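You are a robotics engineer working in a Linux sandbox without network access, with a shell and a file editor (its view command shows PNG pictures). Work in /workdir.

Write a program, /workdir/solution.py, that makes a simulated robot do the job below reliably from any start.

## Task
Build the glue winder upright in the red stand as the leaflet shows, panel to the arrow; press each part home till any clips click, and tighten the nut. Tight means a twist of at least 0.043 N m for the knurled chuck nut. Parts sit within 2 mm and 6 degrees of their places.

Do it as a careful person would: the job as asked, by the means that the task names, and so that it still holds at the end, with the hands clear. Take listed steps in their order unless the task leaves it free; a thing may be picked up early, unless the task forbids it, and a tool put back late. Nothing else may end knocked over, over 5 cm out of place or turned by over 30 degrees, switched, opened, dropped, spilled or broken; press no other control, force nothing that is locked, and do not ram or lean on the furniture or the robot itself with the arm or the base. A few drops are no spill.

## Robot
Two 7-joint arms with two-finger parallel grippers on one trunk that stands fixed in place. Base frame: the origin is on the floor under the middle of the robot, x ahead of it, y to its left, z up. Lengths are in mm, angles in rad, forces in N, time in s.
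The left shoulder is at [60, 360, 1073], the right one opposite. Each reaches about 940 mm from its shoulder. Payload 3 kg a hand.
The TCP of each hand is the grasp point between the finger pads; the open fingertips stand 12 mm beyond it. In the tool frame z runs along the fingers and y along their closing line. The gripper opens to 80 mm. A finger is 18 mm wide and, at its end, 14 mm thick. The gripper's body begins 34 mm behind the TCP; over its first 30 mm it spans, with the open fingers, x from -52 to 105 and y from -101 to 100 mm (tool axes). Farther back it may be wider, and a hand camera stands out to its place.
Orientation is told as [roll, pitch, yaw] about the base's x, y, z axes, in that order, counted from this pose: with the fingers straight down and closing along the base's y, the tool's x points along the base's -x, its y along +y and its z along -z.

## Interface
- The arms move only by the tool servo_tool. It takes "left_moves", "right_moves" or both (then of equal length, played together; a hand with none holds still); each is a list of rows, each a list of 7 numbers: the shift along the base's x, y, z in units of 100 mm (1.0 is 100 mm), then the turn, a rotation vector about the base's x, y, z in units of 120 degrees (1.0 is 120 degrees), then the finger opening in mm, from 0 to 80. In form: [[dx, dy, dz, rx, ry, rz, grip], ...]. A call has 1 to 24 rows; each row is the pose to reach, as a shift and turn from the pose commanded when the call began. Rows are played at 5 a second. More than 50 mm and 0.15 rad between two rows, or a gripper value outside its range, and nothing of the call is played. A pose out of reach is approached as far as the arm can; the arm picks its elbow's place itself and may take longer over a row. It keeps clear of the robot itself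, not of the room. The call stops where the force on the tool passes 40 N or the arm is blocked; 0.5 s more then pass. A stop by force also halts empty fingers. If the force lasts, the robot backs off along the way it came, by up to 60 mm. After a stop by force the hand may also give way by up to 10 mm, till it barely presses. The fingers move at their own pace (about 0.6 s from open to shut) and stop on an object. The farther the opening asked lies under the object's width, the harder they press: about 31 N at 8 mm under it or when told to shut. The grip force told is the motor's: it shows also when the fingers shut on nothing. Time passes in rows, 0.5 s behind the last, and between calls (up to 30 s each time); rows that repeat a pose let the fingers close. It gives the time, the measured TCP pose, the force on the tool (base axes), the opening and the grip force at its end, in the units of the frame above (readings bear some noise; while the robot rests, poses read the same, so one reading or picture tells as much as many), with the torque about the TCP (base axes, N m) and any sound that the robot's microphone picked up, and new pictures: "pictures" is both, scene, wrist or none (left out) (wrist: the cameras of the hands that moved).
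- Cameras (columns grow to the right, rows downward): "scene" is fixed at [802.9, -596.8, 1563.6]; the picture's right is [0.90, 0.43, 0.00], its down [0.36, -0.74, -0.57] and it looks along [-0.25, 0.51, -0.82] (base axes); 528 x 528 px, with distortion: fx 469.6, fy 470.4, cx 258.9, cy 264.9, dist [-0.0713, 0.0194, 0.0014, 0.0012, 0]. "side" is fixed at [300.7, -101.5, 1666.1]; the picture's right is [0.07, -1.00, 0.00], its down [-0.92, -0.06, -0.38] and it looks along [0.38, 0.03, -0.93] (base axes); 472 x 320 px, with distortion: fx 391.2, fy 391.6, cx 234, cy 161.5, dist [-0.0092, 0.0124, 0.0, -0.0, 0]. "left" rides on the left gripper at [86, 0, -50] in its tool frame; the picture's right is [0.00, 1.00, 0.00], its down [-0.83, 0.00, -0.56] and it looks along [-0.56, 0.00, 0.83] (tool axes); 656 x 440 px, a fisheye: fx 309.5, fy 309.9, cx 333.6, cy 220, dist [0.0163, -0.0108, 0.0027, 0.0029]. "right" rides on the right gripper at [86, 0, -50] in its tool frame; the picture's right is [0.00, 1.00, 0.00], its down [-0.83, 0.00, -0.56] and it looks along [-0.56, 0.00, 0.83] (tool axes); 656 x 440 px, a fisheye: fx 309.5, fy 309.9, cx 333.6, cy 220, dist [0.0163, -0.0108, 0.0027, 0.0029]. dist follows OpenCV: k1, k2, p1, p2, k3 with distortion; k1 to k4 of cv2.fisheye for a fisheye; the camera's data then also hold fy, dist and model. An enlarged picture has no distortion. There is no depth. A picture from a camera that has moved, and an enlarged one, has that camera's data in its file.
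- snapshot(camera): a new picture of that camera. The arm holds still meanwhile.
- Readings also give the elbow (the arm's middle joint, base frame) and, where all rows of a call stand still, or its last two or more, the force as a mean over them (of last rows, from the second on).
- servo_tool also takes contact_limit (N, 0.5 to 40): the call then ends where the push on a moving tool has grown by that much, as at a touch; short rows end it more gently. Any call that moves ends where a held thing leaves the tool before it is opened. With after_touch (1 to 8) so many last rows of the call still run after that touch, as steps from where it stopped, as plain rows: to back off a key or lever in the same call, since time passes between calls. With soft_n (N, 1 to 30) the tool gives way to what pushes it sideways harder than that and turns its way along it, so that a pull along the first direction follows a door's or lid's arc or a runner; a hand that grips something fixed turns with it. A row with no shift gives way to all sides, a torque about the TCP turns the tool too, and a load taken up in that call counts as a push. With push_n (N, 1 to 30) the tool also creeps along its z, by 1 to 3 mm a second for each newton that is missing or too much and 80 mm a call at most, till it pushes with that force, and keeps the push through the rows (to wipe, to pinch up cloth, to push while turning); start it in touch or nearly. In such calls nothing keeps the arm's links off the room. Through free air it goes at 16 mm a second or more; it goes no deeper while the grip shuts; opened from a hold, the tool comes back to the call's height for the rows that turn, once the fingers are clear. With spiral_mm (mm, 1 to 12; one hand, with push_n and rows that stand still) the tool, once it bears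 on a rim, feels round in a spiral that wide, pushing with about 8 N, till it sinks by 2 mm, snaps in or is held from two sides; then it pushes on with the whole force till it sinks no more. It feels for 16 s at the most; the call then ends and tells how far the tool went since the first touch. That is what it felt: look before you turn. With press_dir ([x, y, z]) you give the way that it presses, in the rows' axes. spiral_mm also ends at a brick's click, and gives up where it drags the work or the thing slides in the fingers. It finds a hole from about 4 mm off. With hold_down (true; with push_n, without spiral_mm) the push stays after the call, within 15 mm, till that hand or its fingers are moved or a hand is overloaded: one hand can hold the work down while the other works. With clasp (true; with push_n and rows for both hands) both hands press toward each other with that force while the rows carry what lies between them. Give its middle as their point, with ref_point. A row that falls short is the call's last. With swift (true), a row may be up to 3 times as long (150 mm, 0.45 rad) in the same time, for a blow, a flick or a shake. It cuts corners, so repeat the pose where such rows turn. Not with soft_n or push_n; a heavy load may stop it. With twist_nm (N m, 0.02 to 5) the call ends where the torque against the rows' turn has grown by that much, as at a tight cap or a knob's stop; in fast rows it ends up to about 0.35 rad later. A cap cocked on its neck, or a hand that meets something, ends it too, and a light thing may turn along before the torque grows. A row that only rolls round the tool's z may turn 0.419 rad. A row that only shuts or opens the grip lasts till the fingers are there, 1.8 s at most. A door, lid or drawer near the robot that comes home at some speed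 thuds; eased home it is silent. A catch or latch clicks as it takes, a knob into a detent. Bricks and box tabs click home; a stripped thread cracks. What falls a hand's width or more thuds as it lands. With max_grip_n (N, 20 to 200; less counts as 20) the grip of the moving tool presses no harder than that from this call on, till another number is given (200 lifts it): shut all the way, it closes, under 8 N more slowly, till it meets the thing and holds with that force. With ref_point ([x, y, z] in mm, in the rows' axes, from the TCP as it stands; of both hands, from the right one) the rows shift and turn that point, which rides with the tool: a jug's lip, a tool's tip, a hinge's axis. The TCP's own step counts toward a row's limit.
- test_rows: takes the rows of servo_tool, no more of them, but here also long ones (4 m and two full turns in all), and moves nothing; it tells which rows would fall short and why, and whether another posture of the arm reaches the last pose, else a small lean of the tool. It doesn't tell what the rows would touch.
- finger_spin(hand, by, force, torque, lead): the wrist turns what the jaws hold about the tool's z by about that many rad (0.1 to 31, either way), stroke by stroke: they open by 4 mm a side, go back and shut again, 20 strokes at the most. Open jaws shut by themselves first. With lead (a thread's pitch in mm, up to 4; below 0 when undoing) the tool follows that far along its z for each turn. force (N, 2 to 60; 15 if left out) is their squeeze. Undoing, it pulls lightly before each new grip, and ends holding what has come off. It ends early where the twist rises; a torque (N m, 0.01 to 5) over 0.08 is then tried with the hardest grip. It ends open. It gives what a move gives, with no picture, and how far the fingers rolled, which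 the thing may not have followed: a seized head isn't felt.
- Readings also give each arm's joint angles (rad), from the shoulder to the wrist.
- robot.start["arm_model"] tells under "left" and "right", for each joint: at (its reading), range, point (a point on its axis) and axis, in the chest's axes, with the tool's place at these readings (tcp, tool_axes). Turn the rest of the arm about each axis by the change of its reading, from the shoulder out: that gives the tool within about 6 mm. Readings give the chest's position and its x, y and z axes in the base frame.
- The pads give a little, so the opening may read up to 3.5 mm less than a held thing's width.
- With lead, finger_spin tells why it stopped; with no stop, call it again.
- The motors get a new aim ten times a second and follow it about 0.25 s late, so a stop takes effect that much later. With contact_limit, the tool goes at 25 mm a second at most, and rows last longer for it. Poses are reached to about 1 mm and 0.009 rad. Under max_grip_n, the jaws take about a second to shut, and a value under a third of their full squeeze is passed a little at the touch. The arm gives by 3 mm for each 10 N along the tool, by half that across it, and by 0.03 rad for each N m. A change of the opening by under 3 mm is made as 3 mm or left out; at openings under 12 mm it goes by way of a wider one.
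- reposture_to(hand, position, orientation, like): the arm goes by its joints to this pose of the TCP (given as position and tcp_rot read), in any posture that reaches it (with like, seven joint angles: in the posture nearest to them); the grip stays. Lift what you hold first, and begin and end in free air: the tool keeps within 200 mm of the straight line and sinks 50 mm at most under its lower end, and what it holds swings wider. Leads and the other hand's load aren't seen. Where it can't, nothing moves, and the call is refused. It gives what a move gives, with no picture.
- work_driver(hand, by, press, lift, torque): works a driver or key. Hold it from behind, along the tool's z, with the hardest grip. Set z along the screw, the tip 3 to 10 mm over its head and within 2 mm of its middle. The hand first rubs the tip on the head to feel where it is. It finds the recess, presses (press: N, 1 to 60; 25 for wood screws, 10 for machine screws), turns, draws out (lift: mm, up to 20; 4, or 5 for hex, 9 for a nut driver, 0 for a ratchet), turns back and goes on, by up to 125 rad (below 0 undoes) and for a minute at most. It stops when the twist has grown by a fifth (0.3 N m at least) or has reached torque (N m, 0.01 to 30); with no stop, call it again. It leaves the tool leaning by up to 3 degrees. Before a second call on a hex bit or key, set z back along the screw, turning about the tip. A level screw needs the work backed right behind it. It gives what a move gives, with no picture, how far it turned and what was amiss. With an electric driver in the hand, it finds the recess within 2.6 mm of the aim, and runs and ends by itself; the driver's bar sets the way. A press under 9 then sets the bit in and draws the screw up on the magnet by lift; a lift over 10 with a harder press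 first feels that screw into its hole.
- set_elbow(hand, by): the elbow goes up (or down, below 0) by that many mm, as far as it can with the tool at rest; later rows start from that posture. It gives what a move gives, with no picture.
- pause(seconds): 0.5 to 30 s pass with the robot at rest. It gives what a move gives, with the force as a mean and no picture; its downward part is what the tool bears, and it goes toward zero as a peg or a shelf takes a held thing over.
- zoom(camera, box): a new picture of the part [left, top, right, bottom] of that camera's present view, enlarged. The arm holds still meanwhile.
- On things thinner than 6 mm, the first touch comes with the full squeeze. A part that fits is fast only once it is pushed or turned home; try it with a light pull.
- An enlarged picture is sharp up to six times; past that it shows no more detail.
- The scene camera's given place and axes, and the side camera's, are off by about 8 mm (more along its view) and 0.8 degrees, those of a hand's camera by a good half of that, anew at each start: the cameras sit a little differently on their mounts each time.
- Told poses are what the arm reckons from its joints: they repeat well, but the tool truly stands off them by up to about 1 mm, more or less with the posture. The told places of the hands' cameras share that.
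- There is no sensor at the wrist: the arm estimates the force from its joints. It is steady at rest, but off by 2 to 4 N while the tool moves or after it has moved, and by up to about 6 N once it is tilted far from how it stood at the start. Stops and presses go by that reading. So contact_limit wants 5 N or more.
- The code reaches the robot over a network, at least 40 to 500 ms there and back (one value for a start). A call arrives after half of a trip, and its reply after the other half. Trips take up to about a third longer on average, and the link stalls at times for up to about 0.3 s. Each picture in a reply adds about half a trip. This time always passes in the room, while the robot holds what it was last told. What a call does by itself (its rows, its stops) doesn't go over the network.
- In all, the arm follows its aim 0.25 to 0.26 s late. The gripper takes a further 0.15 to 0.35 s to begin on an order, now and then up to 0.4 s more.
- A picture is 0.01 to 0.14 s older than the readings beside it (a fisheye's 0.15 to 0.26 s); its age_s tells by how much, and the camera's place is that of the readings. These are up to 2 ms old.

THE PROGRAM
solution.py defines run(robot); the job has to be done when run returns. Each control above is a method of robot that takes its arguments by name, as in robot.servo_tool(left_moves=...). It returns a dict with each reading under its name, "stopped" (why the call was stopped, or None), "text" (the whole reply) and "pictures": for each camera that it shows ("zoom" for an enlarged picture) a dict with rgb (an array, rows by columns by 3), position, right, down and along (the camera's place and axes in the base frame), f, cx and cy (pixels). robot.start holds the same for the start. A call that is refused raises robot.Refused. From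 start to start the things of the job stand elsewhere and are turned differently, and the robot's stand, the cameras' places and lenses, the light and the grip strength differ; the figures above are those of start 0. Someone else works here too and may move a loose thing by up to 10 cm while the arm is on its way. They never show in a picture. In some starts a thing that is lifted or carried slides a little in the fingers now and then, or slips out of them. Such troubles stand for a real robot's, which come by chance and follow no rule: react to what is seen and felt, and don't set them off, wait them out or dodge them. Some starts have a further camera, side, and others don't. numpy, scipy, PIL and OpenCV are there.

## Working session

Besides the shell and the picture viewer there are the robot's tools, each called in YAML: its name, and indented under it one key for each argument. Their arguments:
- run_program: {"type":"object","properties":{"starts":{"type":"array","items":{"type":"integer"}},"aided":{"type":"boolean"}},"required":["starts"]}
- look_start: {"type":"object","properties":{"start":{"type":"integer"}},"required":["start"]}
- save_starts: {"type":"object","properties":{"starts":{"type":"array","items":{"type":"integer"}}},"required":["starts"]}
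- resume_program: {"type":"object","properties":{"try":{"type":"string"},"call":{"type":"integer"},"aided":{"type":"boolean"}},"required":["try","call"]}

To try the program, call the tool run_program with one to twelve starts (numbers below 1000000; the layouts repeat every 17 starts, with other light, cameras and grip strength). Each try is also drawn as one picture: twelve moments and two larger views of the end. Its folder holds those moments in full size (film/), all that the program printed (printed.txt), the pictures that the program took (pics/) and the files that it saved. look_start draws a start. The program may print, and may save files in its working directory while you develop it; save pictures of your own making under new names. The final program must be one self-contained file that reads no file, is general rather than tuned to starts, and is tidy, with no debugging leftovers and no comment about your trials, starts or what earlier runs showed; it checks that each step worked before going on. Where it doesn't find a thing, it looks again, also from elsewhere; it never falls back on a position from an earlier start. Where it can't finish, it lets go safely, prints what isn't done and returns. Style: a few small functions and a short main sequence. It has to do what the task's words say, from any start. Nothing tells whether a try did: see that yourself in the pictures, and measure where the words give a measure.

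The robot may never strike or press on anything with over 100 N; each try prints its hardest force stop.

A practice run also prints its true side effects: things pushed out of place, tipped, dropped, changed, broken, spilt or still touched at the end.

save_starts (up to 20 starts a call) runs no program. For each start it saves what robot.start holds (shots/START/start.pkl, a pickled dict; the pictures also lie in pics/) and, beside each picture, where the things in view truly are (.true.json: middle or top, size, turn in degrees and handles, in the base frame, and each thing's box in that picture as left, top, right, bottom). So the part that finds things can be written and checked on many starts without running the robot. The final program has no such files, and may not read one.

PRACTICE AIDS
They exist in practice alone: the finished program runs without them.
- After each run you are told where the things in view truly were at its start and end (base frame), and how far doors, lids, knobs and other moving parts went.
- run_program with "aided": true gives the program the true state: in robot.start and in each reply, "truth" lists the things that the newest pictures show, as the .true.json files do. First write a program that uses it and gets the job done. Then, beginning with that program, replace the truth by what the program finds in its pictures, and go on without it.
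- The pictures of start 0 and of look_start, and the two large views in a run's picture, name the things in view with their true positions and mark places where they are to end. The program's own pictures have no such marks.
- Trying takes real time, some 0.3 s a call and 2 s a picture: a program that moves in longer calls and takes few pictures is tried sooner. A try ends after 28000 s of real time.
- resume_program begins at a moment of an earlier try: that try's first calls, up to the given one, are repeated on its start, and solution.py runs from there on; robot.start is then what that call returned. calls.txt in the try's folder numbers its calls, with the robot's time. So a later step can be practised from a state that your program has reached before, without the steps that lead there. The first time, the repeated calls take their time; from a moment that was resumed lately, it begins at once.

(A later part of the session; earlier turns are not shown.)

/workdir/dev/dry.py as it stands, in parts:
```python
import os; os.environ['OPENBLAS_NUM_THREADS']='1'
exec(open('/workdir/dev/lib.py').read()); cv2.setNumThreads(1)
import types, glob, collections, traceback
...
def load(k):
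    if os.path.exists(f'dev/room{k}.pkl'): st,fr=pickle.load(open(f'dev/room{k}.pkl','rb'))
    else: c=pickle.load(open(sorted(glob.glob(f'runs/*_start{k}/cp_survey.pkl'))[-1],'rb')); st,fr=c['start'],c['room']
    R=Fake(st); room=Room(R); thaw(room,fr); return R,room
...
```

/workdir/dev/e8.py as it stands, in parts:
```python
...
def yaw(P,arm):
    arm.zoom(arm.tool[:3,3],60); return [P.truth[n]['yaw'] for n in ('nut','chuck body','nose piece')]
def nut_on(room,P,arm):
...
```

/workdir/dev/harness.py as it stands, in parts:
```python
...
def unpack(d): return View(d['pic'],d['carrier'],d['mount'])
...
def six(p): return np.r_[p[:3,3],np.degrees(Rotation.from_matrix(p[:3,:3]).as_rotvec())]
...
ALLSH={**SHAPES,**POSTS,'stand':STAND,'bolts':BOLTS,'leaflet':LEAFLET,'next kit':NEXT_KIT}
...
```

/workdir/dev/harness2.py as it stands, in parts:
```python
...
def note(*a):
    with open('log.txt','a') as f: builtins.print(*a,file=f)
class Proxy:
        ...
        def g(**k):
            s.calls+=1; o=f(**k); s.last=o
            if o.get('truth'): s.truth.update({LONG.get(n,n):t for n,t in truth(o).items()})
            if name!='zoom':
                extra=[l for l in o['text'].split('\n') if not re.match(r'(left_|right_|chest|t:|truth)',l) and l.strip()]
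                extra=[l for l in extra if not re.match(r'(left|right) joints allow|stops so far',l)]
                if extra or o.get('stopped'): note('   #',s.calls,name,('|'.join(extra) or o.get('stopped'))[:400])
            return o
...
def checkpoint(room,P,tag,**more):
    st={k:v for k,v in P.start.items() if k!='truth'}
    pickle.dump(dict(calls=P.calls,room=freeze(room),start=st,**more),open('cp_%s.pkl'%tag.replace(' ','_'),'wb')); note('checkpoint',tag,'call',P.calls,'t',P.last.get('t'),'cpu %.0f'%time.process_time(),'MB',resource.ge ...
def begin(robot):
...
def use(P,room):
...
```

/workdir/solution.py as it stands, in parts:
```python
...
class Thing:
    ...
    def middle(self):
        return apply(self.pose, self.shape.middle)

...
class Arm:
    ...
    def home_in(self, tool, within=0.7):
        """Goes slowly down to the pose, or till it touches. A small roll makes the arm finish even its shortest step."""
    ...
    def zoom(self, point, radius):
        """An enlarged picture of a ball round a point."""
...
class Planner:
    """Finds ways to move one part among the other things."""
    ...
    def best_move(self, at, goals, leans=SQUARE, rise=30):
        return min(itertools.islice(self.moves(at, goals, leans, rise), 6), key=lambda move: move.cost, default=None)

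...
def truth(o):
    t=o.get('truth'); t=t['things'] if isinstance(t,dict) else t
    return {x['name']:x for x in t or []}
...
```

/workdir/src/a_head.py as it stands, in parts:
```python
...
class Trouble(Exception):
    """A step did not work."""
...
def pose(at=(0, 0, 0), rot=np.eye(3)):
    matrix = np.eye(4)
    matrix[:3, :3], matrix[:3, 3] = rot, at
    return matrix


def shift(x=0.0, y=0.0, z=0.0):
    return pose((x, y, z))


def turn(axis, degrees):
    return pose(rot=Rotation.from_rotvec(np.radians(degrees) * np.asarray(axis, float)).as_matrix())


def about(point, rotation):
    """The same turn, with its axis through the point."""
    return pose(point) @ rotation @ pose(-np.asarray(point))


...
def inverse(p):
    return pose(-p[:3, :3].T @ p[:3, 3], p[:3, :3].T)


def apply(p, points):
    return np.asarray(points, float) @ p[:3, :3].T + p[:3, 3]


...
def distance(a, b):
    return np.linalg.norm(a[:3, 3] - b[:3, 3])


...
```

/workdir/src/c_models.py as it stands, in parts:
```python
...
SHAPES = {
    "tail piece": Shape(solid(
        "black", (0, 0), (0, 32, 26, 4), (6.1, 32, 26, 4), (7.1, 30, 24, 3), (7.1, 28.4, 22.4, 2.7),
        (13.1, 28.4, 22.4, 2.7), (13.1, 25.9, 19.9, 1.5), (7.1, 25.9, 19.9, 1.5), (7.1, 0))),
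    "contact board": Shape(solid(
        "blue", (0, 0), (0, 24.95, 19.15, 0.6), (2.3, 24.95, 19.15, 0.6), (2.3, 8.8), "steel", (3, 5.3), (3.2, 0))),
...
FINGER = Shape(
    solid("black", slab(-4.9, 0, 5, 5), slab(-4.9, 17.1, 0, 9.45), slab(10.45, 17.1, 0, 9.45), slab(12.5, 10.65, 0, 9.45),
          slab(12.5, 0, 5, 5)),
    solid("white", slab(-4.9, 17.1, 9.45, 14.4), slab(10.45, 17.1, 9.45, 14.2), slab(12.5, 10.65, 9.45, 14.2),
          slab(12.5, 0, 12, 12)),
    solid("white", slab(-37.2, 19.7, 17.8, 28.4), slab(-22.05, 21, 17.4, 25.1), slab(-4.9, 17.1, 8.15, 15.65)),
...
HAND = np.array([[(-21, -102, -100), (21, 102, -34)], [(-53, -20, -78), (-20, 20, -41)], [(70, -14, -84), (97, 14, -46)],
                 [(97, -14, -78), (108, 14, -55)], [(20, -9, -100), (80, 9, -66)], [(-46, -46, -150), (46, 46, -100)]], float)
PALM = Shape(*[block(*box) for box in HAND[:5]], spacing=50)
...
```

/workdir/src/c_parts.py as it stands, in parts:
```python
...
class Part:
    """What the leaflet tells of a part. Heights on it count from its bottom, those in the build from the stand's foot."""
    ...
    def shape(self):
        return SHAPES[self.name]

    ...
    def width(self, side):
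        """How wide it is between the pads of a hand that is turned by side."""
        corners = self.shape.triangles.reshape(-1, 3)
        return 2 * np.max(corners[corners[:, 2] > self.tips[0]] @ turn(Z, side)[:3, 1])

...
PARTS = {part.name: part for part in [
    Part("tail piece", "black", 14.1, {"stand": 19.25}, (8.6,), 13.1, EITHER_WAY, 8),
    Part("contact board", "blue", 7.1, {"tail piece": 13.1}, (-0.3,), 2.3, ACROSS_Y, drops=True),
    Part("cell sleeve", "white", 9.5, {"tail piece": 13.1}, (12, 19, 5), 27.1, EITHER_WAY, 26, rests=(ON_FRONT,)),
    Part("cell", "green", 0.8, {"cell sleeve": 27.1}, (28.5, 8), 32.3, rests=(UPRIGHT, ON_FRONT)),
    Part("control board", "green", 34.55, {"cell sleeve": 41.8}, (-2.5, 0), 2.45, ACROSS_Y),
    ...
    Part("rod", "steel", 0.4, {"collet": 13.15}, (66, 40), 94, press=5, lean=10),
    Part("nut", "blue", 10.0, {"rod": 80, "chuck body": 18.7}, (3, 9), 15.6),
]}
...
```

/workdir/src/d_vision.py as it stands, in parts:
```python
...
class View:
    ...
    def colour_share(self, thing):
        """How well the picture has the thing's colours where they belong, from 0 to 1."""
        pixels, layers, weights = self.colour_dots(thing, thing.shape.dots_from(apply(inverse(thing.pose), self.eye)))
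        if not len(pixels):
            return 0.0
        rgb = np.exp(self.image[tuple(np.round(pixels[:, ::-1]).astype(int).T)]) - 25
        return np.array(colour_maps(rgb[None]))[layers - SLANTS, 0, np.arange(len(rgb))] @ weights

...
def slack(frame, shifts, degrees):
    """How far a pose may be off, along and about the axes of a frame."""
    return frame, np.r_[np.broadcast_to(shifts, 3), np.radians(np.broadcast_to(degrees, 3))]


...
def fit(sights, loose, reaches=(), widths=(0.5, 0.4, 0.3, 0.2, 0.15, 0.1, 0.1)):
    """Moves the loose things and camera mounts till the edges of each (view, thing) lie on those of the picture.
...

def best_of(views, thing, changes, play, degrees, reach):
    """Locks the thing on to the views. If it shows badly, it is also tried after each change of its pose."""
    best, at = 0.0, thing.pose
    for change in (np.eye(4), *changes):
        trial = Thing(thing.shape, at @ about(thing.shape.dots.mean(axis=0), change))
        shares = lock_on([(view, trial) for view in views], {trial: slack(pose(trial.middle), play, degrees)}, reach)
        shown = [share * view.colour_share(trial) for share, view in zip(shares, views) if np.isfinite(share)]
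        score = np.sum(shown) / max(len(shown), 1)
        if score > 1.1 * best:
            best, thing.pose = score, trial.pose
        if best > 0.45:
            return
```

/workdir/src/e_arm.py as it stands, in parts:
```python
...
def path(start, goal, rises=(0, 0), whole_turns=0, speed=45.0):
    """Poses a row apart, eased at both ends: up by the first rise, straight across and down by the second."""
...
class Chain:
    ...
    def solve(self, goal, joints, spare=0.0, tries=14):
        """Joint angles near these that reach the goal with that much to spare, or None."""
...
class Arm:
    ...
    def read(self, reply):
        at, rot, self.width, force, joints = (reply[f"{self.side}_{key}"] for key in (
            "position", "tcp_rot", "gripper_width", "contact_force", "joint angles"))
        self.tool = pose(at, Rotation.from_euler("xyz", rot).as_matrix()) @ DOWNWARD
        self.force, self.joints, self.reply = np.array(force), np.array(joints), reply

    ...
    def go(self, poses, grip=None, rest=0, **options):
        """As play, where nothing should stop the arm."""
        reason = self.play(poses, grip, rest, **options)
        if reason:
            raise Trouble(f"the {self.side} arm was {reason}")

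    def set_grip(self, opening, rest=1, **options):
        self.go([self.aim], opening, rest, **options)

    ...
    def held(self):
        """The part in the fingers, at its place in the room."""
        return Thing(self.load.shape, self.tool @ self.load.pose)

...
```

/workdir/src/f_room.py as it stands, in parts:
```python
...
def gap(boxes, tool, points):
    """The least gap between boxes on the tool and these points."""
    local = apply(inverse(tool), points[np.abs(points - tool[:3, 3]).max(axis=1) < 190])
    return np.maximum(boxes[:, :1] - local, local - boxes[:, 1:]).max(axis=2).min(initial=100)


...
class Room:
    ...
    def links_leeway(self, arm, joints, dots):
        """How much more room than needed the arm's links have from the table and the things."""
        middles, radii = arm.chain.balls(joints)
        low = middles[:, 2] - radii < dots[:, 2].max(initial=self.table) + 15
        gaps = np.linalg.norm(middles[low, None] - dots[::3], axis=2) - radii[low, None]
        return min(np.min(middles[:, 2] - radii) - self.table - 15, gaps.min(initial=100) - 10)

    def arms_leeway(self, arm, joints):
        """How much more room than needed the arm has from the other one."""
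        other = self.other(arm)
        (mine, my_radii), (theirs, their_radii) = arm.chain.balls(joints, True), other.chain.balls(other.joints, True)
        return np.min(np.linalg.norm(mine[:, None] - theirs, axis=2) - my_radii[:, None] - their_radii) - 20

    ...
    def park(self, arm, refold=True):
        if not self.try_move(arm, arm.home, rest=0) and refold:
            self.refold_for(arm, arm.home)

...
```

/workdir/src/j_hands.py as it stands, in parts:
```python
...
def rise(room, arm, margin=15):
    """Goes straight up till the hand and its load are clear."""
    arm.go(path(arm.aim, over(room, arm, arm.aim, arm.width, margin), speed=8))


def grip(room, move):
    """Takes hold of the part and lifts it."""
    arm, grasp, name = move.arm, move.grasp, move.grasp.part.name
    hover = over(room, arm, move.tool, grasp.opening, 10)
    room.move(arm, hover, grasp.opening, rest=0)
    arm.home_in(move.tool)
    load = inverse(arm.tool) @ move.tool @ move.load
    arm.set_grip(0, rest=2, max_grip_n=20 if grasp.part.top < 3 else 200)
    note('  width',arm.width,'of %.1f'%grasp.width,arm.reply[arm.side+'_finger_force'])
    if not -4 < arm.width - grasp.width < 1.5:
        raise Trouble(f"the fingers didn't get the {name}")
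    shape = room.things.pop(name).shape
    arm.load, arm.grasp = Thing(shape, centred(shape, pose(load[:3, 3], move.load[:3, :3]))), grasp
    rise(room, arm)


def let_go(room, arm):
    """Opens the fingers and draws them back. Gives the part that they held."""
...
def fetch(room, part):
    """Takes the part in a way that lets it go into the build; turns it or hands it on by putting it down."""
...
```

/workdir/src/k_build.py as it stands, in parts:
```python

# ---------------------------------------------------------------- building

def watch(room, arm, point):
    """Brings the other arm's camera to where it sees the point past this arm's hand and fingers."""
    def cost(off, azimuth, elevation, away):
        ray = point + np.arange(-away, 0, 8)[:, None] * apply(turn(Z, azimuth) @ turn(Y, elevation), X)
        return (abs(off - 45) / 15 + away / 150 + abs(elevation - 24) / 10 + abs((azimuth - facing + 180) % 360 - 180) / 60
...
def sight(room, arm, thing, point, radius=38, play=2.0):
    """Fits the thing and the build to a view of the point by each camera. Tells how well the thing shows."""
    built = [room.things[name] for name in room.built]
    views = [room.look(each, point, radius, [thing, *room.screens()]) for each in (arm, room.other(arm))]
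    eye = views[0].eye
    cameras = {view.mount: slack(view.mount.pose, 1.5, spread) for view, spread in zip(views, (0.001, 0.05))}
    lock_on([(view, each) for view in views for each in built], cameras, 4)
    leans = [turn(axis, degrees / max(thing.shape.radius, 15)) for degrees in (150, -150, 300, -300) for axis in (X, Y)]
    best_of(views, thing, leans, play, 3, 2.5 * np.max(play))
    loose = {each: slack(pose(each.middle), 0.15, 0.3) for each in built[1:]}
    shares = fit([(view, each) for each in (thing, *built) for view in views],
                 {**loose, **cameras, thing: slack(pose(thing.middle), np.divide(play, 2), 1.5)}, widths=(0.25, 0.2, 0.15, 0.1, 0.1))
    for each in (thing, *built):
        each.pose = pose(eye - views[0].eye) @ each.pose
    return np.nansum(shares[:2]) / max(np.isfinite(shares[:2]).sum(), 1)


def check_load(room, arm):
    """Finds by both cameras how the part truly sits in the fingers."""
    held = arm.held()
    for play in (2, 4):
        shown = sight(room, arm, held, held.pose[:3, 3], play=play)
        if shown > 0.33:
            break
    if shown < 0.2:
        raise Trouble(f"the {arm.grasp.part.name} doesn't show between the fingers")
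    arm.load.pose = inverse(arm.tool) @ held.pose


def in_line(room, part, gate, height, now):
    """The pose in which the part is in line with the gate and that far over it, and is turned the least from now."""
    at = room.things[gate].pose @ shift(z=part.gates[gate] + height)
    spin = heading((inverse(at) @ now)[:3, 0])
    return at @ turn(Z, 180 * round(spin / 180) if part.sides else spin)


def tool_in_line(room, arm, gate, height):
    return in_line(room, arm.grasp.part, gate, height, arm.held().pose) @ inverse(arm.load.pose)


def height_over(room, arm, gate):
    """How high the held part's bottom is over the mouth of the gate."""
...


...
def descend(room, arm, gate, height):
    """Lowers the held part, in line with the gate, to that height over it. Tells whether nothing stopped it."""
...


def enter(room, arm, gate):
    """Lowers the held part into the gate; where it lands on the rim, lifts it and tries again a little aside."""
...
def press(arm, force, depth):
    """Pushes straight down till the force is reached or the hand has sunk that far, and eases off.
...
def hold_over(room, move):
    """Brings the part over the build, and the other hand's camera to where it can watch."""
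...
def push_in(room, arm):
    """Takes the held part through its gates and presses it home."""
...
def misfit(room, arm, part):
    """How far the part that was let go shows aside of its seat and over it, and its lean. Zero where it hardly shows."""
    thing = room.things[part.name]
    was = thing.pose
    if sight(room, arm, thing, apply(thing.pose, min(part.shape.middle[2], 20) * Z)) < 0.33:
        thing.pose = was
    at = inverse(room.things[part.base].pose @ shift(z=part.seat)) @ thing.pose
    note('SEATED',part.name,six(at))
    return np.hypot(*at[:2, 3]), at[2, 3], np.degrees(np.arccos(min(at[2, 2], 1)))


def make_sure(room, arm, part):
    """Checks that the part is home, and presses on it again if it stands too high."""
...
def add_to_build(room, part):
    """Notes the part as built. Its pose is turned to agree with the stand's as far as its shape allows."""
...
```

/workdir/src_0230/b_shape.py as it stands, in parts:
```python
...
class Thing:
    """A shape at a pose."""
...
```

```bash
cd /workdir; cp -r src src_1540
cat > src/l_nut.py <<'E'


# ---------------------------------------------------------------- the nut and the rod

PITCH, THREAD = 0.75, 1080  # mm a turn, and degrees from the thread's start to its end


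def free_arc(room, arm, tool, point, way):
    """How many degrees the hand can go from this pose round the vertical through the point, one way."""
    joints, dots = arm.joints, room.dots(without=[*room.built, "nut"])
    for degrees in range(0, 140, 7):
        there = about(point, turn(Z, way * (degrees + 7))) @ tool
        joints = arm.chain.solve(there, joints, 0.15)
        if joints is None or min(room.links_leeway(arm, joints, dots), room.arms_leeway(arm, joints),
                                 gap(HAND, there, dots) - 10) < 0:
            break
    return degrees


class Spanner:
    """A hand that turns the nut on the chuck stroke by stroke, with a grip too light to strip the thread."""

    def __init__(self, room, arm, tool):
        self.arm, self.tool, self.point = arm, tool, room.things["nut"].pose[:3, 3]
        self.now, self.turned, self.lag = 0.0, 0.0, np.zeros(3)
        back, ahead = (free_arc(room, arm, tool, self.point, way) for way in (1, -1))
        self.length = min(back + ahead, 120)
        self.first = (back - ahead + self.length) / 2
        note('  arc',back,ahead)
        if self.length < 20:
            raise Trouble(f"the {arm.side} arm has no room to turn the nut")

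    def swing(self, to, push=0.0):
        """Goes round the nut to that angle, following it down its thread."""
        down = push + PITCH * min(self.turned, THREAD) / 360
        angles = np.linspace(self.now, to, int(abs(to - self.now) / 7.5) + 2)[1:]
        self.arm.go([pose(-self.lag - down * Z) @ about(self.point, turn(Z, each)) @ self.tool for each in angles], rest=1)
        self.now = to

    def release(self):
        self.arm.set_grip(self.arm.grasp.opening + 1)

    def stroke(self):
        """Turns the nut on from a new grip. Tells whether it is fast: then its corners slip past the pads and part them."""
        self.swing(self.first)
        self.lag = (self.arm.tool - self.arm.aim)[:3, 3]
        self.swing(self.first)
        self.arm.set_grip(0, max_grip_n=20)
        widths, steps = [], 1 if self.turned + self.length < THREAD - 60 else int(np.ceil(self.length / 15))
        for to in self.first - self.length * np.arange(1, steps + 1) / steps:
            self.turned += self.now - to
            self.swing(to, push=1)
            widths.append(self.arm.width)
            note('   turned %.0f'%self.turned,self.arm.width,(self.arm.tool-self.arm.aim)[:3,3]-self.lag,self.arm.force)
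            if np.ptp(widths) > 0.6:
                break
        self.release()
        return np.ptp(widths) > 0.6

    def tighten(self):
        """Goes on till the nut has proved fast in two grips running, and tells whether it has."""
        limit, slips = self.turned + 1.5 * THREAD, 0
        while slips < 2 and self.turned < limit:
            slips = slips + 1 if self.stroke() else 0
        return slips == 2


def screw_on(room, arm):
    """Takes the held nut down the rod onto the chuck, tightens it and draws the hand back."""
    part, other = arm.grasp.part, room.other(arm)
    enter(room, arm, "rod")
    room.park(other)
    descend(room, arm, part.base, 6)
    watch(room, arm, arm.held().pose[:3, 3])
    enter(room, arm, part.base)
    press(arm, part.press, 6)
    note('nut rests at %.2f'%(height_over(room, arm, part.base)+18.7))
    nut = room.things[part.name] = arm.held()
    nut.pose = in_line(room, part, part.base, PITCH * THREAD / 360 - part.travel, nut.pose)
    tool, arm.load = nut.pose @ inverse(arm.load.pose), None
    room.park(other)
    spanner = Spanner(room, arm, tool)
    spanner.release()
    for _ in range(2):
        fast = spanner.tighten()
        nut.pose = in_line(room, part, part.base, -part.travel, nut.pose)
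        watch(room, arm, nut.middle)
        down = misfit(room, arm, part)[1] < 0.7
        room.park(other)
        if down:
            break
    arm.go(path(arm.aim, arm.aim @ shift(z=-30), speed=8))
    if not (fast and down):
        raise Trouble("the nut isn't tight")


def lean_of_rod(room, arm):
    """Fits the rod's pose to a view by each camera, and tells by how many degrees it leans."""
    rod, part = room.things["rod"], PARTS["rod"]
    rod.pose = room.things[part.base].pose @ shift(z=part.seat)
    rod.pose[:3, :3] = room.things["stand"].pose[:3, :3]
    shown = sight(room, arm, rod, apply(rod.pose, 40 * Z), 52, play=(3, 3, 0.1))
    note('  rod',six(rod.pose),'%.2f'%shown)
    return np.degrees(np.arccos(min(rod.pose[2, 2], 1)))
E
cat dev/dims.py | head -30; cat dev/lib.py | head -30
```

```text
exec(open('/workdir/dev/tiles.py').read())
def dumps(pat,name,first=True):
    out=[]
    for f in sorted(glob.glob(pat)):
        o=pickle.load(open(f,'rb')); th=o['things']
        for i,(n,p) in enumerate(th[:1] if first else th):
            if n==name:
                vs=[unpack(d) for d in o['views']]
                for v in vs: v.screens=[x for tl,w in o['arms'] for x in [Thing(FINGER,(v.carrier if f.endswith('m.pkl') and distance(tl,vs[1].carrier)<1 else tl)@turn(Z,a)@shift(y=w/2)) for a in(0,180)]+[Thing(PALM,tl)]]+[Thing(ALLSH[m],q) for m,q in th if m!=name]
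                out.append((f,vs,p))
    return out
def score(shape,D,w=(.6,.4,.25,.15,.1,.1)):
    r=[]
    for f,vs,p in D:
        t=Thing(shape,p.copy()); r.append(np.nanmean(fit([(v,t) for v in vs],{t:slack(pose(t.middle),1,1)},widths=w)))
    return np.mean(r)
def descend_dims(fn,p,D,steps=(.5,.2),rounds=1):
    best=score(fn(p),D); print('start %.3f'%best,flush=True)
    for st in steps:
        for k in list(p)*rounds:
            for sg in (1,-1):
                ok=False
                for _ in range(4):
                    q={**p,k:round(p[k]+sg*st,2)}; s=score(fn(q),D)
                    if s>best+.001: best,p,ok=s,q,True
                    else: break
                if ok: break
        print('%.3f'%best,p,flush=True)
    return p
import glob
for f in sorted(glob.glob('/workdir/src/[a-x]_*.py'))+['/workdir/dev/harness.py']: exec(compile(open(f).read(),f,'exec'))
```

```bash
cd /workdir; cat > dev/seatshare.py <<'E'
import os; os.environ['OPENBLAS_NUM_THREADS']='1'
exec(open('/workdir/dev/lib.py').read()); cv2.setNumThreads(1)
import collections
names=list(PARTS); pos=collections.defaultdict(list); neg=collections.defaultdict(list)
for f in sorted(glob.glob('runs/029_start*/d*_s.pkl')+glob.glob('runs/035_start*/d*_s.pkl')):
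    o=pickle.load(open(f,'rb')); th=dict(o['things']); n,p=o['things'][0]; part=PARTS[n]
    if part.base not in th and n not in('housing','chuck body'): continue
    if part.base in th and abs((inverse(th[part.base])@p)[2,3]-part.seat)>1.5: continue
    if any(distance(tl,p)<part.shape.high[2]+6 and w<part.width(0)+3 for tl,w in o['arms']): continue
    vs=[unpack(d) for d in o['views']]
    hands=[x for tl,w in o['arms'] for x in [Thing(FINGER,tl@turn(Z,a)@shift(y=w/2)) for a in(0,180)]+[Thing(PALM,tl)]]
    def sc(name,at,others):
        t=Thing(SHAPES[name],at.copy())
        for v in vs: v.screens=hands+[Thing(ALLSH[m],q) for m,q in others.items()]
        best_of(vs,t,[],2,3,5)
        s=fit([(v,t) for v in vs],{t:slack(pose(t.middle),1,1.5)},widths=(0.25,0.2,0.15,0.1,0.1))
        return '%.2f*%.2f'%(np.nanmean(np.r_[s,np.nan]) if np.isfinite(s).any() else 0,np.mean([v.colour_share(t) for v in vs]))
    pos[n].append(sc(n,p,{m:q for m,q in th.items() if m!=n}))
    i=names.index(n)
    if i<13:
        nx=PARTS[names[i+1]]
        if nx.base in th: neg[nx.name].append(sc(nx.name,th[nx.base]@shift(z=nx.seat),th))
for n in names: print(n,'POS',*pos[n][:7],'\n      NEG',*neg[n][:7])
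E
timeout 560 python3 dev/seatshare.py
```

```text
tail piece POS 0.59*0.96 0.66*0.84 0.64*0.95 0.63*0.92 0.62*0.90 0.65*0.93 
      NEG
contact board POS 0.55*0.80 0.65*0.62 0.48*0.82 0.59*0.85 
      NEG 0.21*0.00 0.11*0.00 0.23*0.00 0.22*0.00 0.22*0.00 0.16*0.00
cell sleeve POS 0.37*1.00 0.48*1.00 0.58*0.94 0.46*0.99 
      NEG 0.08*0.59 0.12*0.52 0.15*0.50 0.11*0.61
cell POS 0.65*0.85 0.54*0.92 0.54*0.93 0.54*0.86 
      NEG 0.36*0.35 0.14*0.27 0.16*0.25 0.11*0.29
control board POS 0.71*0.93 0.72*0.90 0.67*0.90 0.77*0.93 
      NEG 0.15*0.00 0.08*0.04 0.14*0.03 0.14*0.03
motor mount POS 
      NEG 0.21*0.04 0.14*0.00 0.11*0.00 0.12*0.00
motor POS 0.66*0.93 0.61*0.92 0.68*0.96 
      NEG
gearbox POS 0.56*0.96 0.54*0.99 
      NEG 0.14*0.40 0.08*0.42 0.11*0.40
bearing POS 0.57*0.96 0.52*0.91 
      NEG 0.04*0.28 0.06*0.31
housing POS 0.65*0.91 0.63*0.91 0.62*0.92 0.62*0.93 0.61*0.94 0.52*0.80 
      NEG
nose piece POS 0.60*0.89 0.60*0.93 
      NEG 0.00*0.00 0.00*0.00 0.00*0.00 0.00*0.00 0.00*0.00 0.47*0.34
chuck body POS 0.53*0.96 0.53*0.95 
      NEG
collet POS 0.56*0.60 
      NEG 0.29*0.00 0.27*0.07
rod POS 0.44*0.92 
      NEG 0.15*0.64
nut POS 
      NEG
```

```bash
cd /workdir; cat > dev/heldshare.py <<'E'
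import os; os.environ['OPENBLAS_NUM_THREADS']='1'
exec(open('/workdir/dev/lib.py').read()); cv2.setNumThreads(1)
import collections
pos=collections.defaultdict(list)
for f in sorted(glob.glob('runs/029_start*/d*_s.pkl')+glob.glob('runs/03[345]_start*/d*_s.pkl')):
    o=pickle.load(open(f,'rb')); th=dict(o['things']); n,p=o['things'][0]; part=PARTS[n]
    if not any(distance(tl,p)<part.shape.high[2]+6 and w<part.width(0)+3 for tl,w in o['arms']): continue
    vs=[unpack(d) for d in o['views']]
    hands=[x for tl,w in o['arms'] for x in [Thing(FINGER,tl@turn(Z,a)@shift(y=w/2)) for a in(0,180)]+[Thing(PALM,tl)]]
    t=Thing(SHAPES[n],p.copy())
    for v in vs: v.screens=hands+[Thing(ALLSH[m],q) for m,q in th.items() if m!=n]
    s=fit([(v,t) for v in vs],{t:slack(pose(t.middle),1,1.5)},widths=(0.25,0.2,0.15,0.1,0.1))
    pos[n].append(np.nanmean(s*[v.colour_share(t) for v in vs]))
for n in PARTS: print(n,np.sort(pos[n])[:12])
E
timeout 560 python3 dev/heldshare.py
```

```text
tail piece []
contact board []
cell sleeve []
cell []
control board [0.49 0.55]
motor mount [0.53 0.53]
motor [0.41 0.57 0.59 0.59 0.65 0.66]
gearbox [0.48 0.49 0.56 0.56 0.58 0.58 0.59 0.59]
bearing []
housing []
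nose piece []
chuck body [0.47 0.47 0.48 0.48 0.49]
collet []
rod [0.18 0.52 0.53 0.54 0.54 0.54]
nut [0.19 0.24 0.28 0.29 0.37 0.38 0.38 0.38 0.41 0.5  0.52 0.55]
```

```bash
cd /workdir; python3 - <<'E'
import re
def sub(f,a,b,n=1):
    s=open(f).read(); assert s.count(a)>=1,(f,a); open(f,'w').write(s.replace(a,b) if n==0 else s.replace(a,b,n))
sub('src/d_vision.py','''def best_of(views, thing, changes, play, degrees, reach):''','''def showing(thing, views, shares):
    """How well the thing shows by its edges and its colours in those of the views that have it, from 0 to 1."""
    scores = [share * view.colour_share(thing) for share, view in zip(shares, views) if np.isfinite(share)]
    return np.sum(scores) / max(len(scores), 1)


def best_of(views, thing, changes, play, degrees, reach):''')
sub('src/d_vision.py','''        shown = [share * view.colour_share(trial) for share, view in zip(shares, views) if np.isfinite(share)]
        score = np.sum(shown) / max(len(shown), 1)
''','''        score = showing(trial, views, shares)
''')
sub('src/k_build.py','''    for each in (thing, *built):
        each.pose = pose(eye - views[0].eye) @ each.pose
    return np.nansum(shares[:2]) / max(np.isfinite(shares[:2]).sum(), 1)
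''','''    shown = showing(thing, views, shares)
    for each in (thing, *built):
        each.pose = pose(eye - views[0].eye) @ each.pose
    return shown
''')
sub('src/k_build.py','''        if shown > 0.33:
            break
    if shown < 0.2:''','''        if shown > WELL_SEEN:
            break
    if shown < WELL_SEEN / 2:''')
sub('src/k_build.py','''# ---------------------------------------------------------------- building

''','''# ---------------------------------------------------------------- building

WELL_SEEN = 0.26


''')
sub('src/k_build.py','''    if sight(room, arm, thing, apply(thing.pose, min(part.shape.middle[2], 20) * Z)) < 0.33:
        thing.pose = was''','''    if sight_in_build(room, arm, part, thing) < WELL_SEEN:
        thing.pose = was''')
sub('src/k_build.py','''def check_load(room, arm):''','''def sight_in_build(room, arm, part, thing):
    """As sight, for a part that is in the build. Of the rod no end shows there, so its height is left as it is."""
    if part.name == "rod":
        return sight(room, arm, thing, apply(thing.pose, 36 * Z), 52, (3, 3, 0.05))
    return sight(room, arm, thing, apply(thing.pose, min(part.shape.middle[2], 20) * Z))


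def check_load(room, arm):''')
sub('src/j_hands.py','''    """Takes hold of the part and lifts it."""''','''    """Takes hold of the part."""''')
sub('src/j_hands.py','''move.load[:3, :3]))), grasp
    rise(room, arm)
''','''move.load[:3, :3]))), grasp
''')
sub('src/j_hands.py','''            grip(room, move)
            return move''','''            grip(room, move)
            rise(room, move.arm)
            return move''')
sub('src/c_parts.py','Part("nut", "blue", 10.0,','Part("nut", "blue", 11.2,')
s=open('src/l_nut.py').read(); s=s[:s.index('def lean_of_rod')]
s+='''def stand_rod(room, arm):
    """The rod has play in the collet: takes it by its top, sets it upright and lets go, till it stays so."""
    part, rod = PARTS["rod"], room.things["rod"]
    collet = room.things[part.base]
    collet.pose = pose(apply(room.things["chuck body"].pose, PARTS["collet"].seat * Z))
    rod.pose = collet.pose @ shift(z=part.seat)
    room.built.remove(part.name)
    watch(room, arm, rod.middle)
    for _ in range(4):
        if misfit(room, arm, part)[2] < 2:
            return
        planner = Planner(room, part)
        move = planner.best_move(planner.at, [in_line(room, part, part.base, -part.travel, planner.at)])
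        if not move:
            return
        arm = move.arm
        grip(room, move)
        watch(room, arm, arm.held().middle)
        held = arm.held()
        if sight_in_build(room, arm, part, held) > WELL_SEEN:
            arm.load.pose = inverse(arm.tool) @ held.pose
        arm.home_in(tool_in_line(room, arm, part.base, height_over(room, arm, part.base)), within=0.3)
        let_go(room, arm)
'''
open('src/l_nut.py','w').write(s)
E
cat > dev/e10.py <<'E'
def stack(P,room):
    S=room.things['stand'].pose
    return ' '.join('%s %s/%.0f'%(n[:4],apply(inverse(S),P.truth[n]['centre']).round(1),P.truth[n]['tilt']) for n in ['chuck body','collet','rod','nut'] if n in P.truth)
def run(robot):
    P,room,c=begin(robot); use(P,room); g=globals()
    try:
        for name in [n for n in PARTS if n not in room.built]:
            part=PARTS[name]
            held=[a for a in room.arms if a.load]
            if held: arm=held[0]
            else:
                move=fetch(room,part); arm=move.arm; hold_over(room,move); checkpoint(room,P,'over '+name)
            if name=='nut': screw_on(room,arm)
            else:
                push_in(room,arm); let_go(room,arm); make_sure(room,arm,part)
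            note(stack(P,room)); add_to_build(room,part); checkpoint(room,P,name)
        l0=g['let_go']
        def l1(room,arm):
            arm.zoom(arm.tool[:3,3]-50*Z,60); note('BEFORE',stack(P,room),'held',six(arm.held().pose),arm.force)
            r=l0(room,arm); arm.zoom(arm.tool[:3,3]-50*Z,60); note('AFTER',stack(P,room)); return r
        g['let_go']=l1
        for k in range(3):
            stand_rod(room,arm); room.built.append('rod'); note('STOOD',stack(P,room))
            arm=min(room.arms,key=lambda a:np.linalg.norm(a.tool[:3,3]-room.things['rod'].middle))
            if k==2: break
            # knock the rod over gently with the side of a finger
            a0=arm.aim; arm.go(path(a0,shift(z=-25)@a0,speed=8),30); a1=arm.aim; d=a1[:3,1]*(1,1,0)*(19 if k else -19)
            arm.go(path(a1,pose(d)@a1,speed=4)); arm.go(path(arm.aim,a1,speed=8)); arm.go(path(a1,a0,speed=8),rest=3)
        for a in room.arms: room.park(a)
    except Exception as e:
        import traceback; note(traceback.format_exc()); print(room.built[-1],repr(e)[:200])
E
echo "WATCH=2400" > dev/n.py; dev/mk.sh dev/harness2.py dev/n.py dev/e10.py; python3 -m pyflakes solution.py 2>/dev/null | head; python3 -c "import ast;ast.parse(open('solution.py').read())"
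```

```text
(no output)
```

resume_program:
  try: "029_start35"
  call: 571
  aided: true

```text
start 35: the program ran to its end; ended at 1587 s after 207 calls; force stops 0; side effects: none; picture: runs/036_start35/film.png
truly, at the start (base frame, mm): tail piece middle [670.0, 6.0, 747.0], turned 102.0 degrees; blue contact board middle [433.0, -62.0, 754.0], turned -45.0 degrees; round cell middle [594.0, 131.0, 757.0], turned 142.0 degrees; green control board middle [474.0, 78.0, 754.0], turned -45.0 degrees; drive motor middle [565.0, -134.0, 751.0], turned -22.0 degrees; gearbox middle [478.0, -109.0, 761.0], turned -44.0 degrees; ball bearing middle [586.0, -212.0, 755.0], turned -46.0 degrees; collet middle [491.0, -149.0, 746.0], turned -90.0 degrees; winding rod middle [726.0, -77.0, 792.0], turned -46.0 degrees; cell sleeve middle [600.0, 55.0, 755.0], turned 46.0 degrees; motor mount middle [419.0, -134.0, 747.0], turned 114.0 degrees; tool housing middle [687.0, -137.0, 758.0], turned -136.0 degrees; nose piece middle [635.0, -262.0, 756.0], turned -46.0 degrees; chuck body middle [515.0, -135.0, 746.0], turned -129.0 degrees; knurled chuck nut middle [528.0, -251.0, 748.0], turned -159.0 degrees; leaflet middle [787.0, 145.0, 873.0], turned -48.0 degrees
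truly, at the end (base frame, mm): collet middle [594.0, -63.0, 875.0], turned -83.0 degrees; winding rod middle [590.0, -62.0, 915.0], turned -60.0 degrees; tool housing middle [594.0, -64.0, 807.0], turned -46.0 degrees; nose piece middle [594.0, -64.0, 853.0], turned -46.0 degrees; chuck body middle [593.0, -63.0, 868.0], turned -129.0 degrees; knurled chuck nut middle [593.0, -63.0, 877.0], turned -148.0 degrees; door lever middle [644.0, 731.0, 1021.0], turned to -0.0 degrees (shut 0.0, open 40.0); door middle [440.0, 935.0, 999.0], turned to 0.0 degrees (shut 0.0, open 100.0)
truly, parts that move: door lever turns from 0 (shut) to 40 (open) degrees: -0 at the start, -0 to -0 on the way, -0 at the end; door turns from 0 (shut) to 100 (open) degrees: 0 at the start, 0 to 0 on the way, 0 at the end
```

```bash
cd /workdir; cat runs/036_start35/printed.txt | tail -3; sed -n '/checkpoint collet/,$p' runs/036_start35/log.txt | grep -v "press gone" | cut -c1-190
```

```text
checkpoint collet call 615 t None cpu 9 MB 301
rod right 30/0 last []
 measure rod True moved [0.64 0.08 4.07] 1.3 [726.59 -76.67 747.39   0.     0.    -5.34] low 1.74 vs truth [0.59 0.33 2.49] yaw -46.0 tilt 1.0
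rod right 30/0 last []
    home_in [0.61 0.37 2.26] [ 2.1 -0.5  3.4] None
    home_in [ 0.41  0.37 -0.14] [ 1.6 -0.3  3.3] None
  width 1.3 of 1.9 34.9
 sight 629 moved [-1.4  -0.75 -1.04 -0.74  1.2   0.13] build [-0.28  0.51  0.37] in stand [  0.11  -1.2  147.72  -2.5    0.61  30.17] last [  0.43  -0.88 127.61  -1.27  -0.69   0.01] 0.54
checkpoint over rod call 629 t None cpu 14 MB 301
 sight 632 moved [ 0.13 -0.06 -1.34  0.07 -0.47  0.07] build [ 0.08 -0.08 -0.16] in stand [ -0.35  -0.57 143.18  -1.24  -0.65  30.17] last [  0.5   -0.87 127.68  -1.28  -0.6    0.01] 0.54
  peck collet [ 1.18  0.14 10.89  0.17 -0.4  30.16] h -2.26 [ 1.4 -0.2  2.2]
   press from 4.13
 sight 644 moved [ 0.16 -1.57  0.86 -5.69  0.75  0.36] build [-0.53  0.32  0.5 ] in stand [  1.27  -0.31 128.58  -7.16  -0.59  30.58] last [  0.53  -0.85 127.72  -1.28  -0.59   0.01] 0.39
SEATED rod [ 0.75  0.52  0.47 -5.75 -0.36 30.6 ]
chuc [  0.8  -1.  127.6]/0 coll [  0.8   0.4 134.6]/5 rod [  0.8   4.6 174.6]/8 nut [  86.1 -179.6    7. ]/0
checkpoint rod call 644 t None cpu 17 MB 304
nut right 300/40 last []
 measure nut True moved [-0.12 -0.3  -0.23] 3.2 [ 527.81 -250.44  739.11    0.     -0.     -1.3 ] low -1.54 vs truth [-0.2   0.56 -1.09] yaw -159.0 tilt 0.0
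nut right 300/40 last []
    home_in [0.63 0.74 2.1 ] [1.8 0.  2.7] None
    home_in [ 0.03 -0.56  0.4 ] [1.5 0.3 2.4] None
    home_in [1.13 0.34 0.2 ] [ 0.2 -0.8  2.5] None
    home_in [ 0.03 -0.26  0.  ] [ 1.  -0.1  2.3] None
  width 15.0 of 15.9 35.5
 sight 660 moved [ 0.01  0.1   0.98 -1.39 -0.73  1.03] build [-0.08 -0.37 -0.14] in stand [ -2.35  11.01 239.51  -8.44   0.11  60.7 ] last [  1.13  -0.42 128.57  -6.97  -2.22   0.06] 0.36
checkpoint over nut call 660 t None cpu 27 MB 304
 sight 663 moved [-0.    0.41  0.34  1.36 -0.21  1.1 ] build [0.13 0.41 0.62] in stand [ -2.19   9.59 211.07  -5.96   2.33  61.89] last [  0.88  -0.7  128.6   -7.12  -1.86   0.03] 0.45
  peck rod [ 0.54  0.63 78.86  0.39 -0.16 61.86] h -1.14 [1.4 0.2 6.1]
  peck rod [ 0.34  0.05 78.79 -0.32 -0.15 61.86] h -1.21 [ 2.2 -0.4  6. ]
  peck rod [ 0.98 -0.71 78.7   0.01  0.28 61.92] h -1.30 [1.  1.  6.3]
 sight 671 moved [-0.02 -0.44 -0.68 -0.97  0.49 -0.46] build [-0.23  0.29 -0.13] in stand [ -0.35   7.98 210.97  -8.55   2.34  61.39] last [  1.14  -0.9  128.63  -7.41  -2.18   0.05] 0.44
  peck rod [ 0.38  0.32 78.14  0.39 -0.12 61.51] h -1.86 [1.3 1.2 3.3]
 sight 678 moved [-0.22  0.14  0.19  0.27  0.66 -0.18] build [ 0.05 -0.02 -0.41] in stand [ -0.41   0.06 140.8   -0.34   0.81  61.18] last [  1.11  -0.81 128.62  -7.26  -2.08   0.05] 0.45
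  peck chuck body [ 0.09  0.31 18.68 -0.06  0.38 61.11] h -0.02 [ 0.1 -1.1  6.8]
  peck chuck body [ 0.34 -0.36 16.04 -0.13 -0.35 61.13] h -2.66 [ 0.7 -0.4  2.7]
nut rests at 13.05
  arc 133 84
   turned 120 15.6 [ 0.11 -0.91  0.26] [ 2.5 -0.1  5.8]
   turned 240 15.2 [-0.09 -0.71  0.41] [1.4 0.5 5.7]
   turned 360 14.6 [ 0.31 -0.61  0.56] [1.  0.6 4.7]
   turned 480 15.6 [-0.19 -0.61  0.71] [1.2 1.8 5.2]
   turned 600 15.2 [ 0.41 -0.41  0.46] [ 1.5 -0.5  3.9]
   turned 720 14.8 [ 0.11 -0.51  0.31] [1.  0.8 4.8]
   turned 840 15.6 [ 0.71 -1.01  0.86] [0.  1.9 5.9]
   turned 960 14.4 [ 0.51 -1.21  0.41] [1.  0.7 6.2]
   turned 975 15.4 [0.1  0.02 0.84] [ 1.5 -0.9  5.8]
   turned 990 15.4 [0.01 0.19 0.87] [0.  0.1 6.3]
   turned 1005 15.4 [ 0.06 -0.19  0.7 ] [ 0.6 -0.8  5.9]
   turned 1020 15.4 [-0.25 -0.2   0.93] [ 0.1 -0.8  3.9]
   turned 1035 15.4 [-0.04 -0.18  0.86] [0.7 0.1 3.3]
   turned 1050 15.4 [0.08 0.1  0.9 ] [0.2 0.9 4.8]
   turned 1065 15.4 [-0.06 -0.6   1.23] [0.6 2.5 3. ]
   turned 1080 15.4 [0.11 0.09 0.76] [-0.1  0.7  4.4]
   turned 1095 14.6 [-0.2  -0.18  0.46] [ 0.5 -0.3  5.9]
   turned 1110 14.6 [ 0.61 -0.11  0.46] [ 0.1 -0.8  4.9]
   turned 1125 14.6 [0.16 0.41 0.26] [ 0.7 -0.6  4.8]
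   turned 1140 15.4 [ 0.15 -0.1  -0.04] [-0.3  0.4  6.4]
   turned 1155 15.6 [0.2  0.12 1.26] [ 0.4 -1.5  4.8]
   turned 1170 14.6 [0.11 0.09 0.96] [ 0.7 -1.4  4.3]
 sight 757 moved [-1.08 -0.17 -0.17 -0.1  -1.35  1.73] build [-0.18 -0.78 -0.04] in stand [ -0.41  -0.53 129.     0.43  -0.9   62.81] last [  0.9   -0.61 128.59  -7.13  -1.88   0.04] 0.62
SEATED nut [-0.78 -0.34 -0.09  0.62 -1.27 62.81]
chuc [ -0.7  -0.4 127.7]/0 coll [ -0.    0.3 134.7]/3 rod [ -3.5  -2.  174.7]/6 nut [ -0.7  -0.4 136.7]/0
checkpoint nut call 759 t 1544.1 cpu 35 MB 304
 sight 762 moved [-0.06  0.51  0.38  0.42 -1.55 -1.19] build [-0.27  0.62  0.39] in stand [  0.59  -0.13 127.97   1.18  -1.36  43.73] last [ -0.34  -0.35 129.04   0.73  -0.42  -0.01] 0.18
SEATED rod [ 0.27 -0.63 -0.39  0.    0.    0.  ]
STOOD chuc [ -0.1  -0.6 127.3]/0 coll [  0.6   0.  134.3]/3 rod [ -2.9  -2.2 174.3]/6 nut [ -0.1  -0.7 136.3]/0
 sight 768 moved [ 0.42 -0.81  0.03 -0.05 -2.02 -1.57] build [ 0.24 -0.49  0.02] in stand [  0.63  -0.28 127.89   0.92  -1.99  43.34] last [ -0.4   -0.4  129.04   0.79  -0.38  -0.02] 0.17
SEATED rod [-0.25  0.49 -0.02 -0.   -0.   -0.  ]
STOOD chuc [ -0.6  -0.5 127.3]/0 coll [  0.1   0.2 134.3]/3 rod [ -3.4  -2.  174.3]/6 nut [ -0.6  -0.5 136.3]/0
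 sight 774 moved [ 2.98 -2.42  0.24 -0.53 -2.89 -1.58] build [-0.15  0.03  0.17] in stand [  4.18   0.33 127.89   0.81  -3.    43.33] last [ -0.45  -0.42 129.03   0.81  -0.34  -0.02] 0.20
SEATED rod [ 0.15 -0.03 -0.17 -0.   -0.   -0.  ]
STOOD chuc [ -0.5  -0.4 127.1]/0 coll [  0.2   0.3 134.1]/3 rod [ -3.3  -1.9 174.1]/6 nut [ -0.5  -0.4 136.1]/0
  refold right [-1.62  0.76  2.27  2.31 -0.07  1.92  0.8 ] [-0.35 -0.47  0.    2.48  0.    1.13 -0.35]
```

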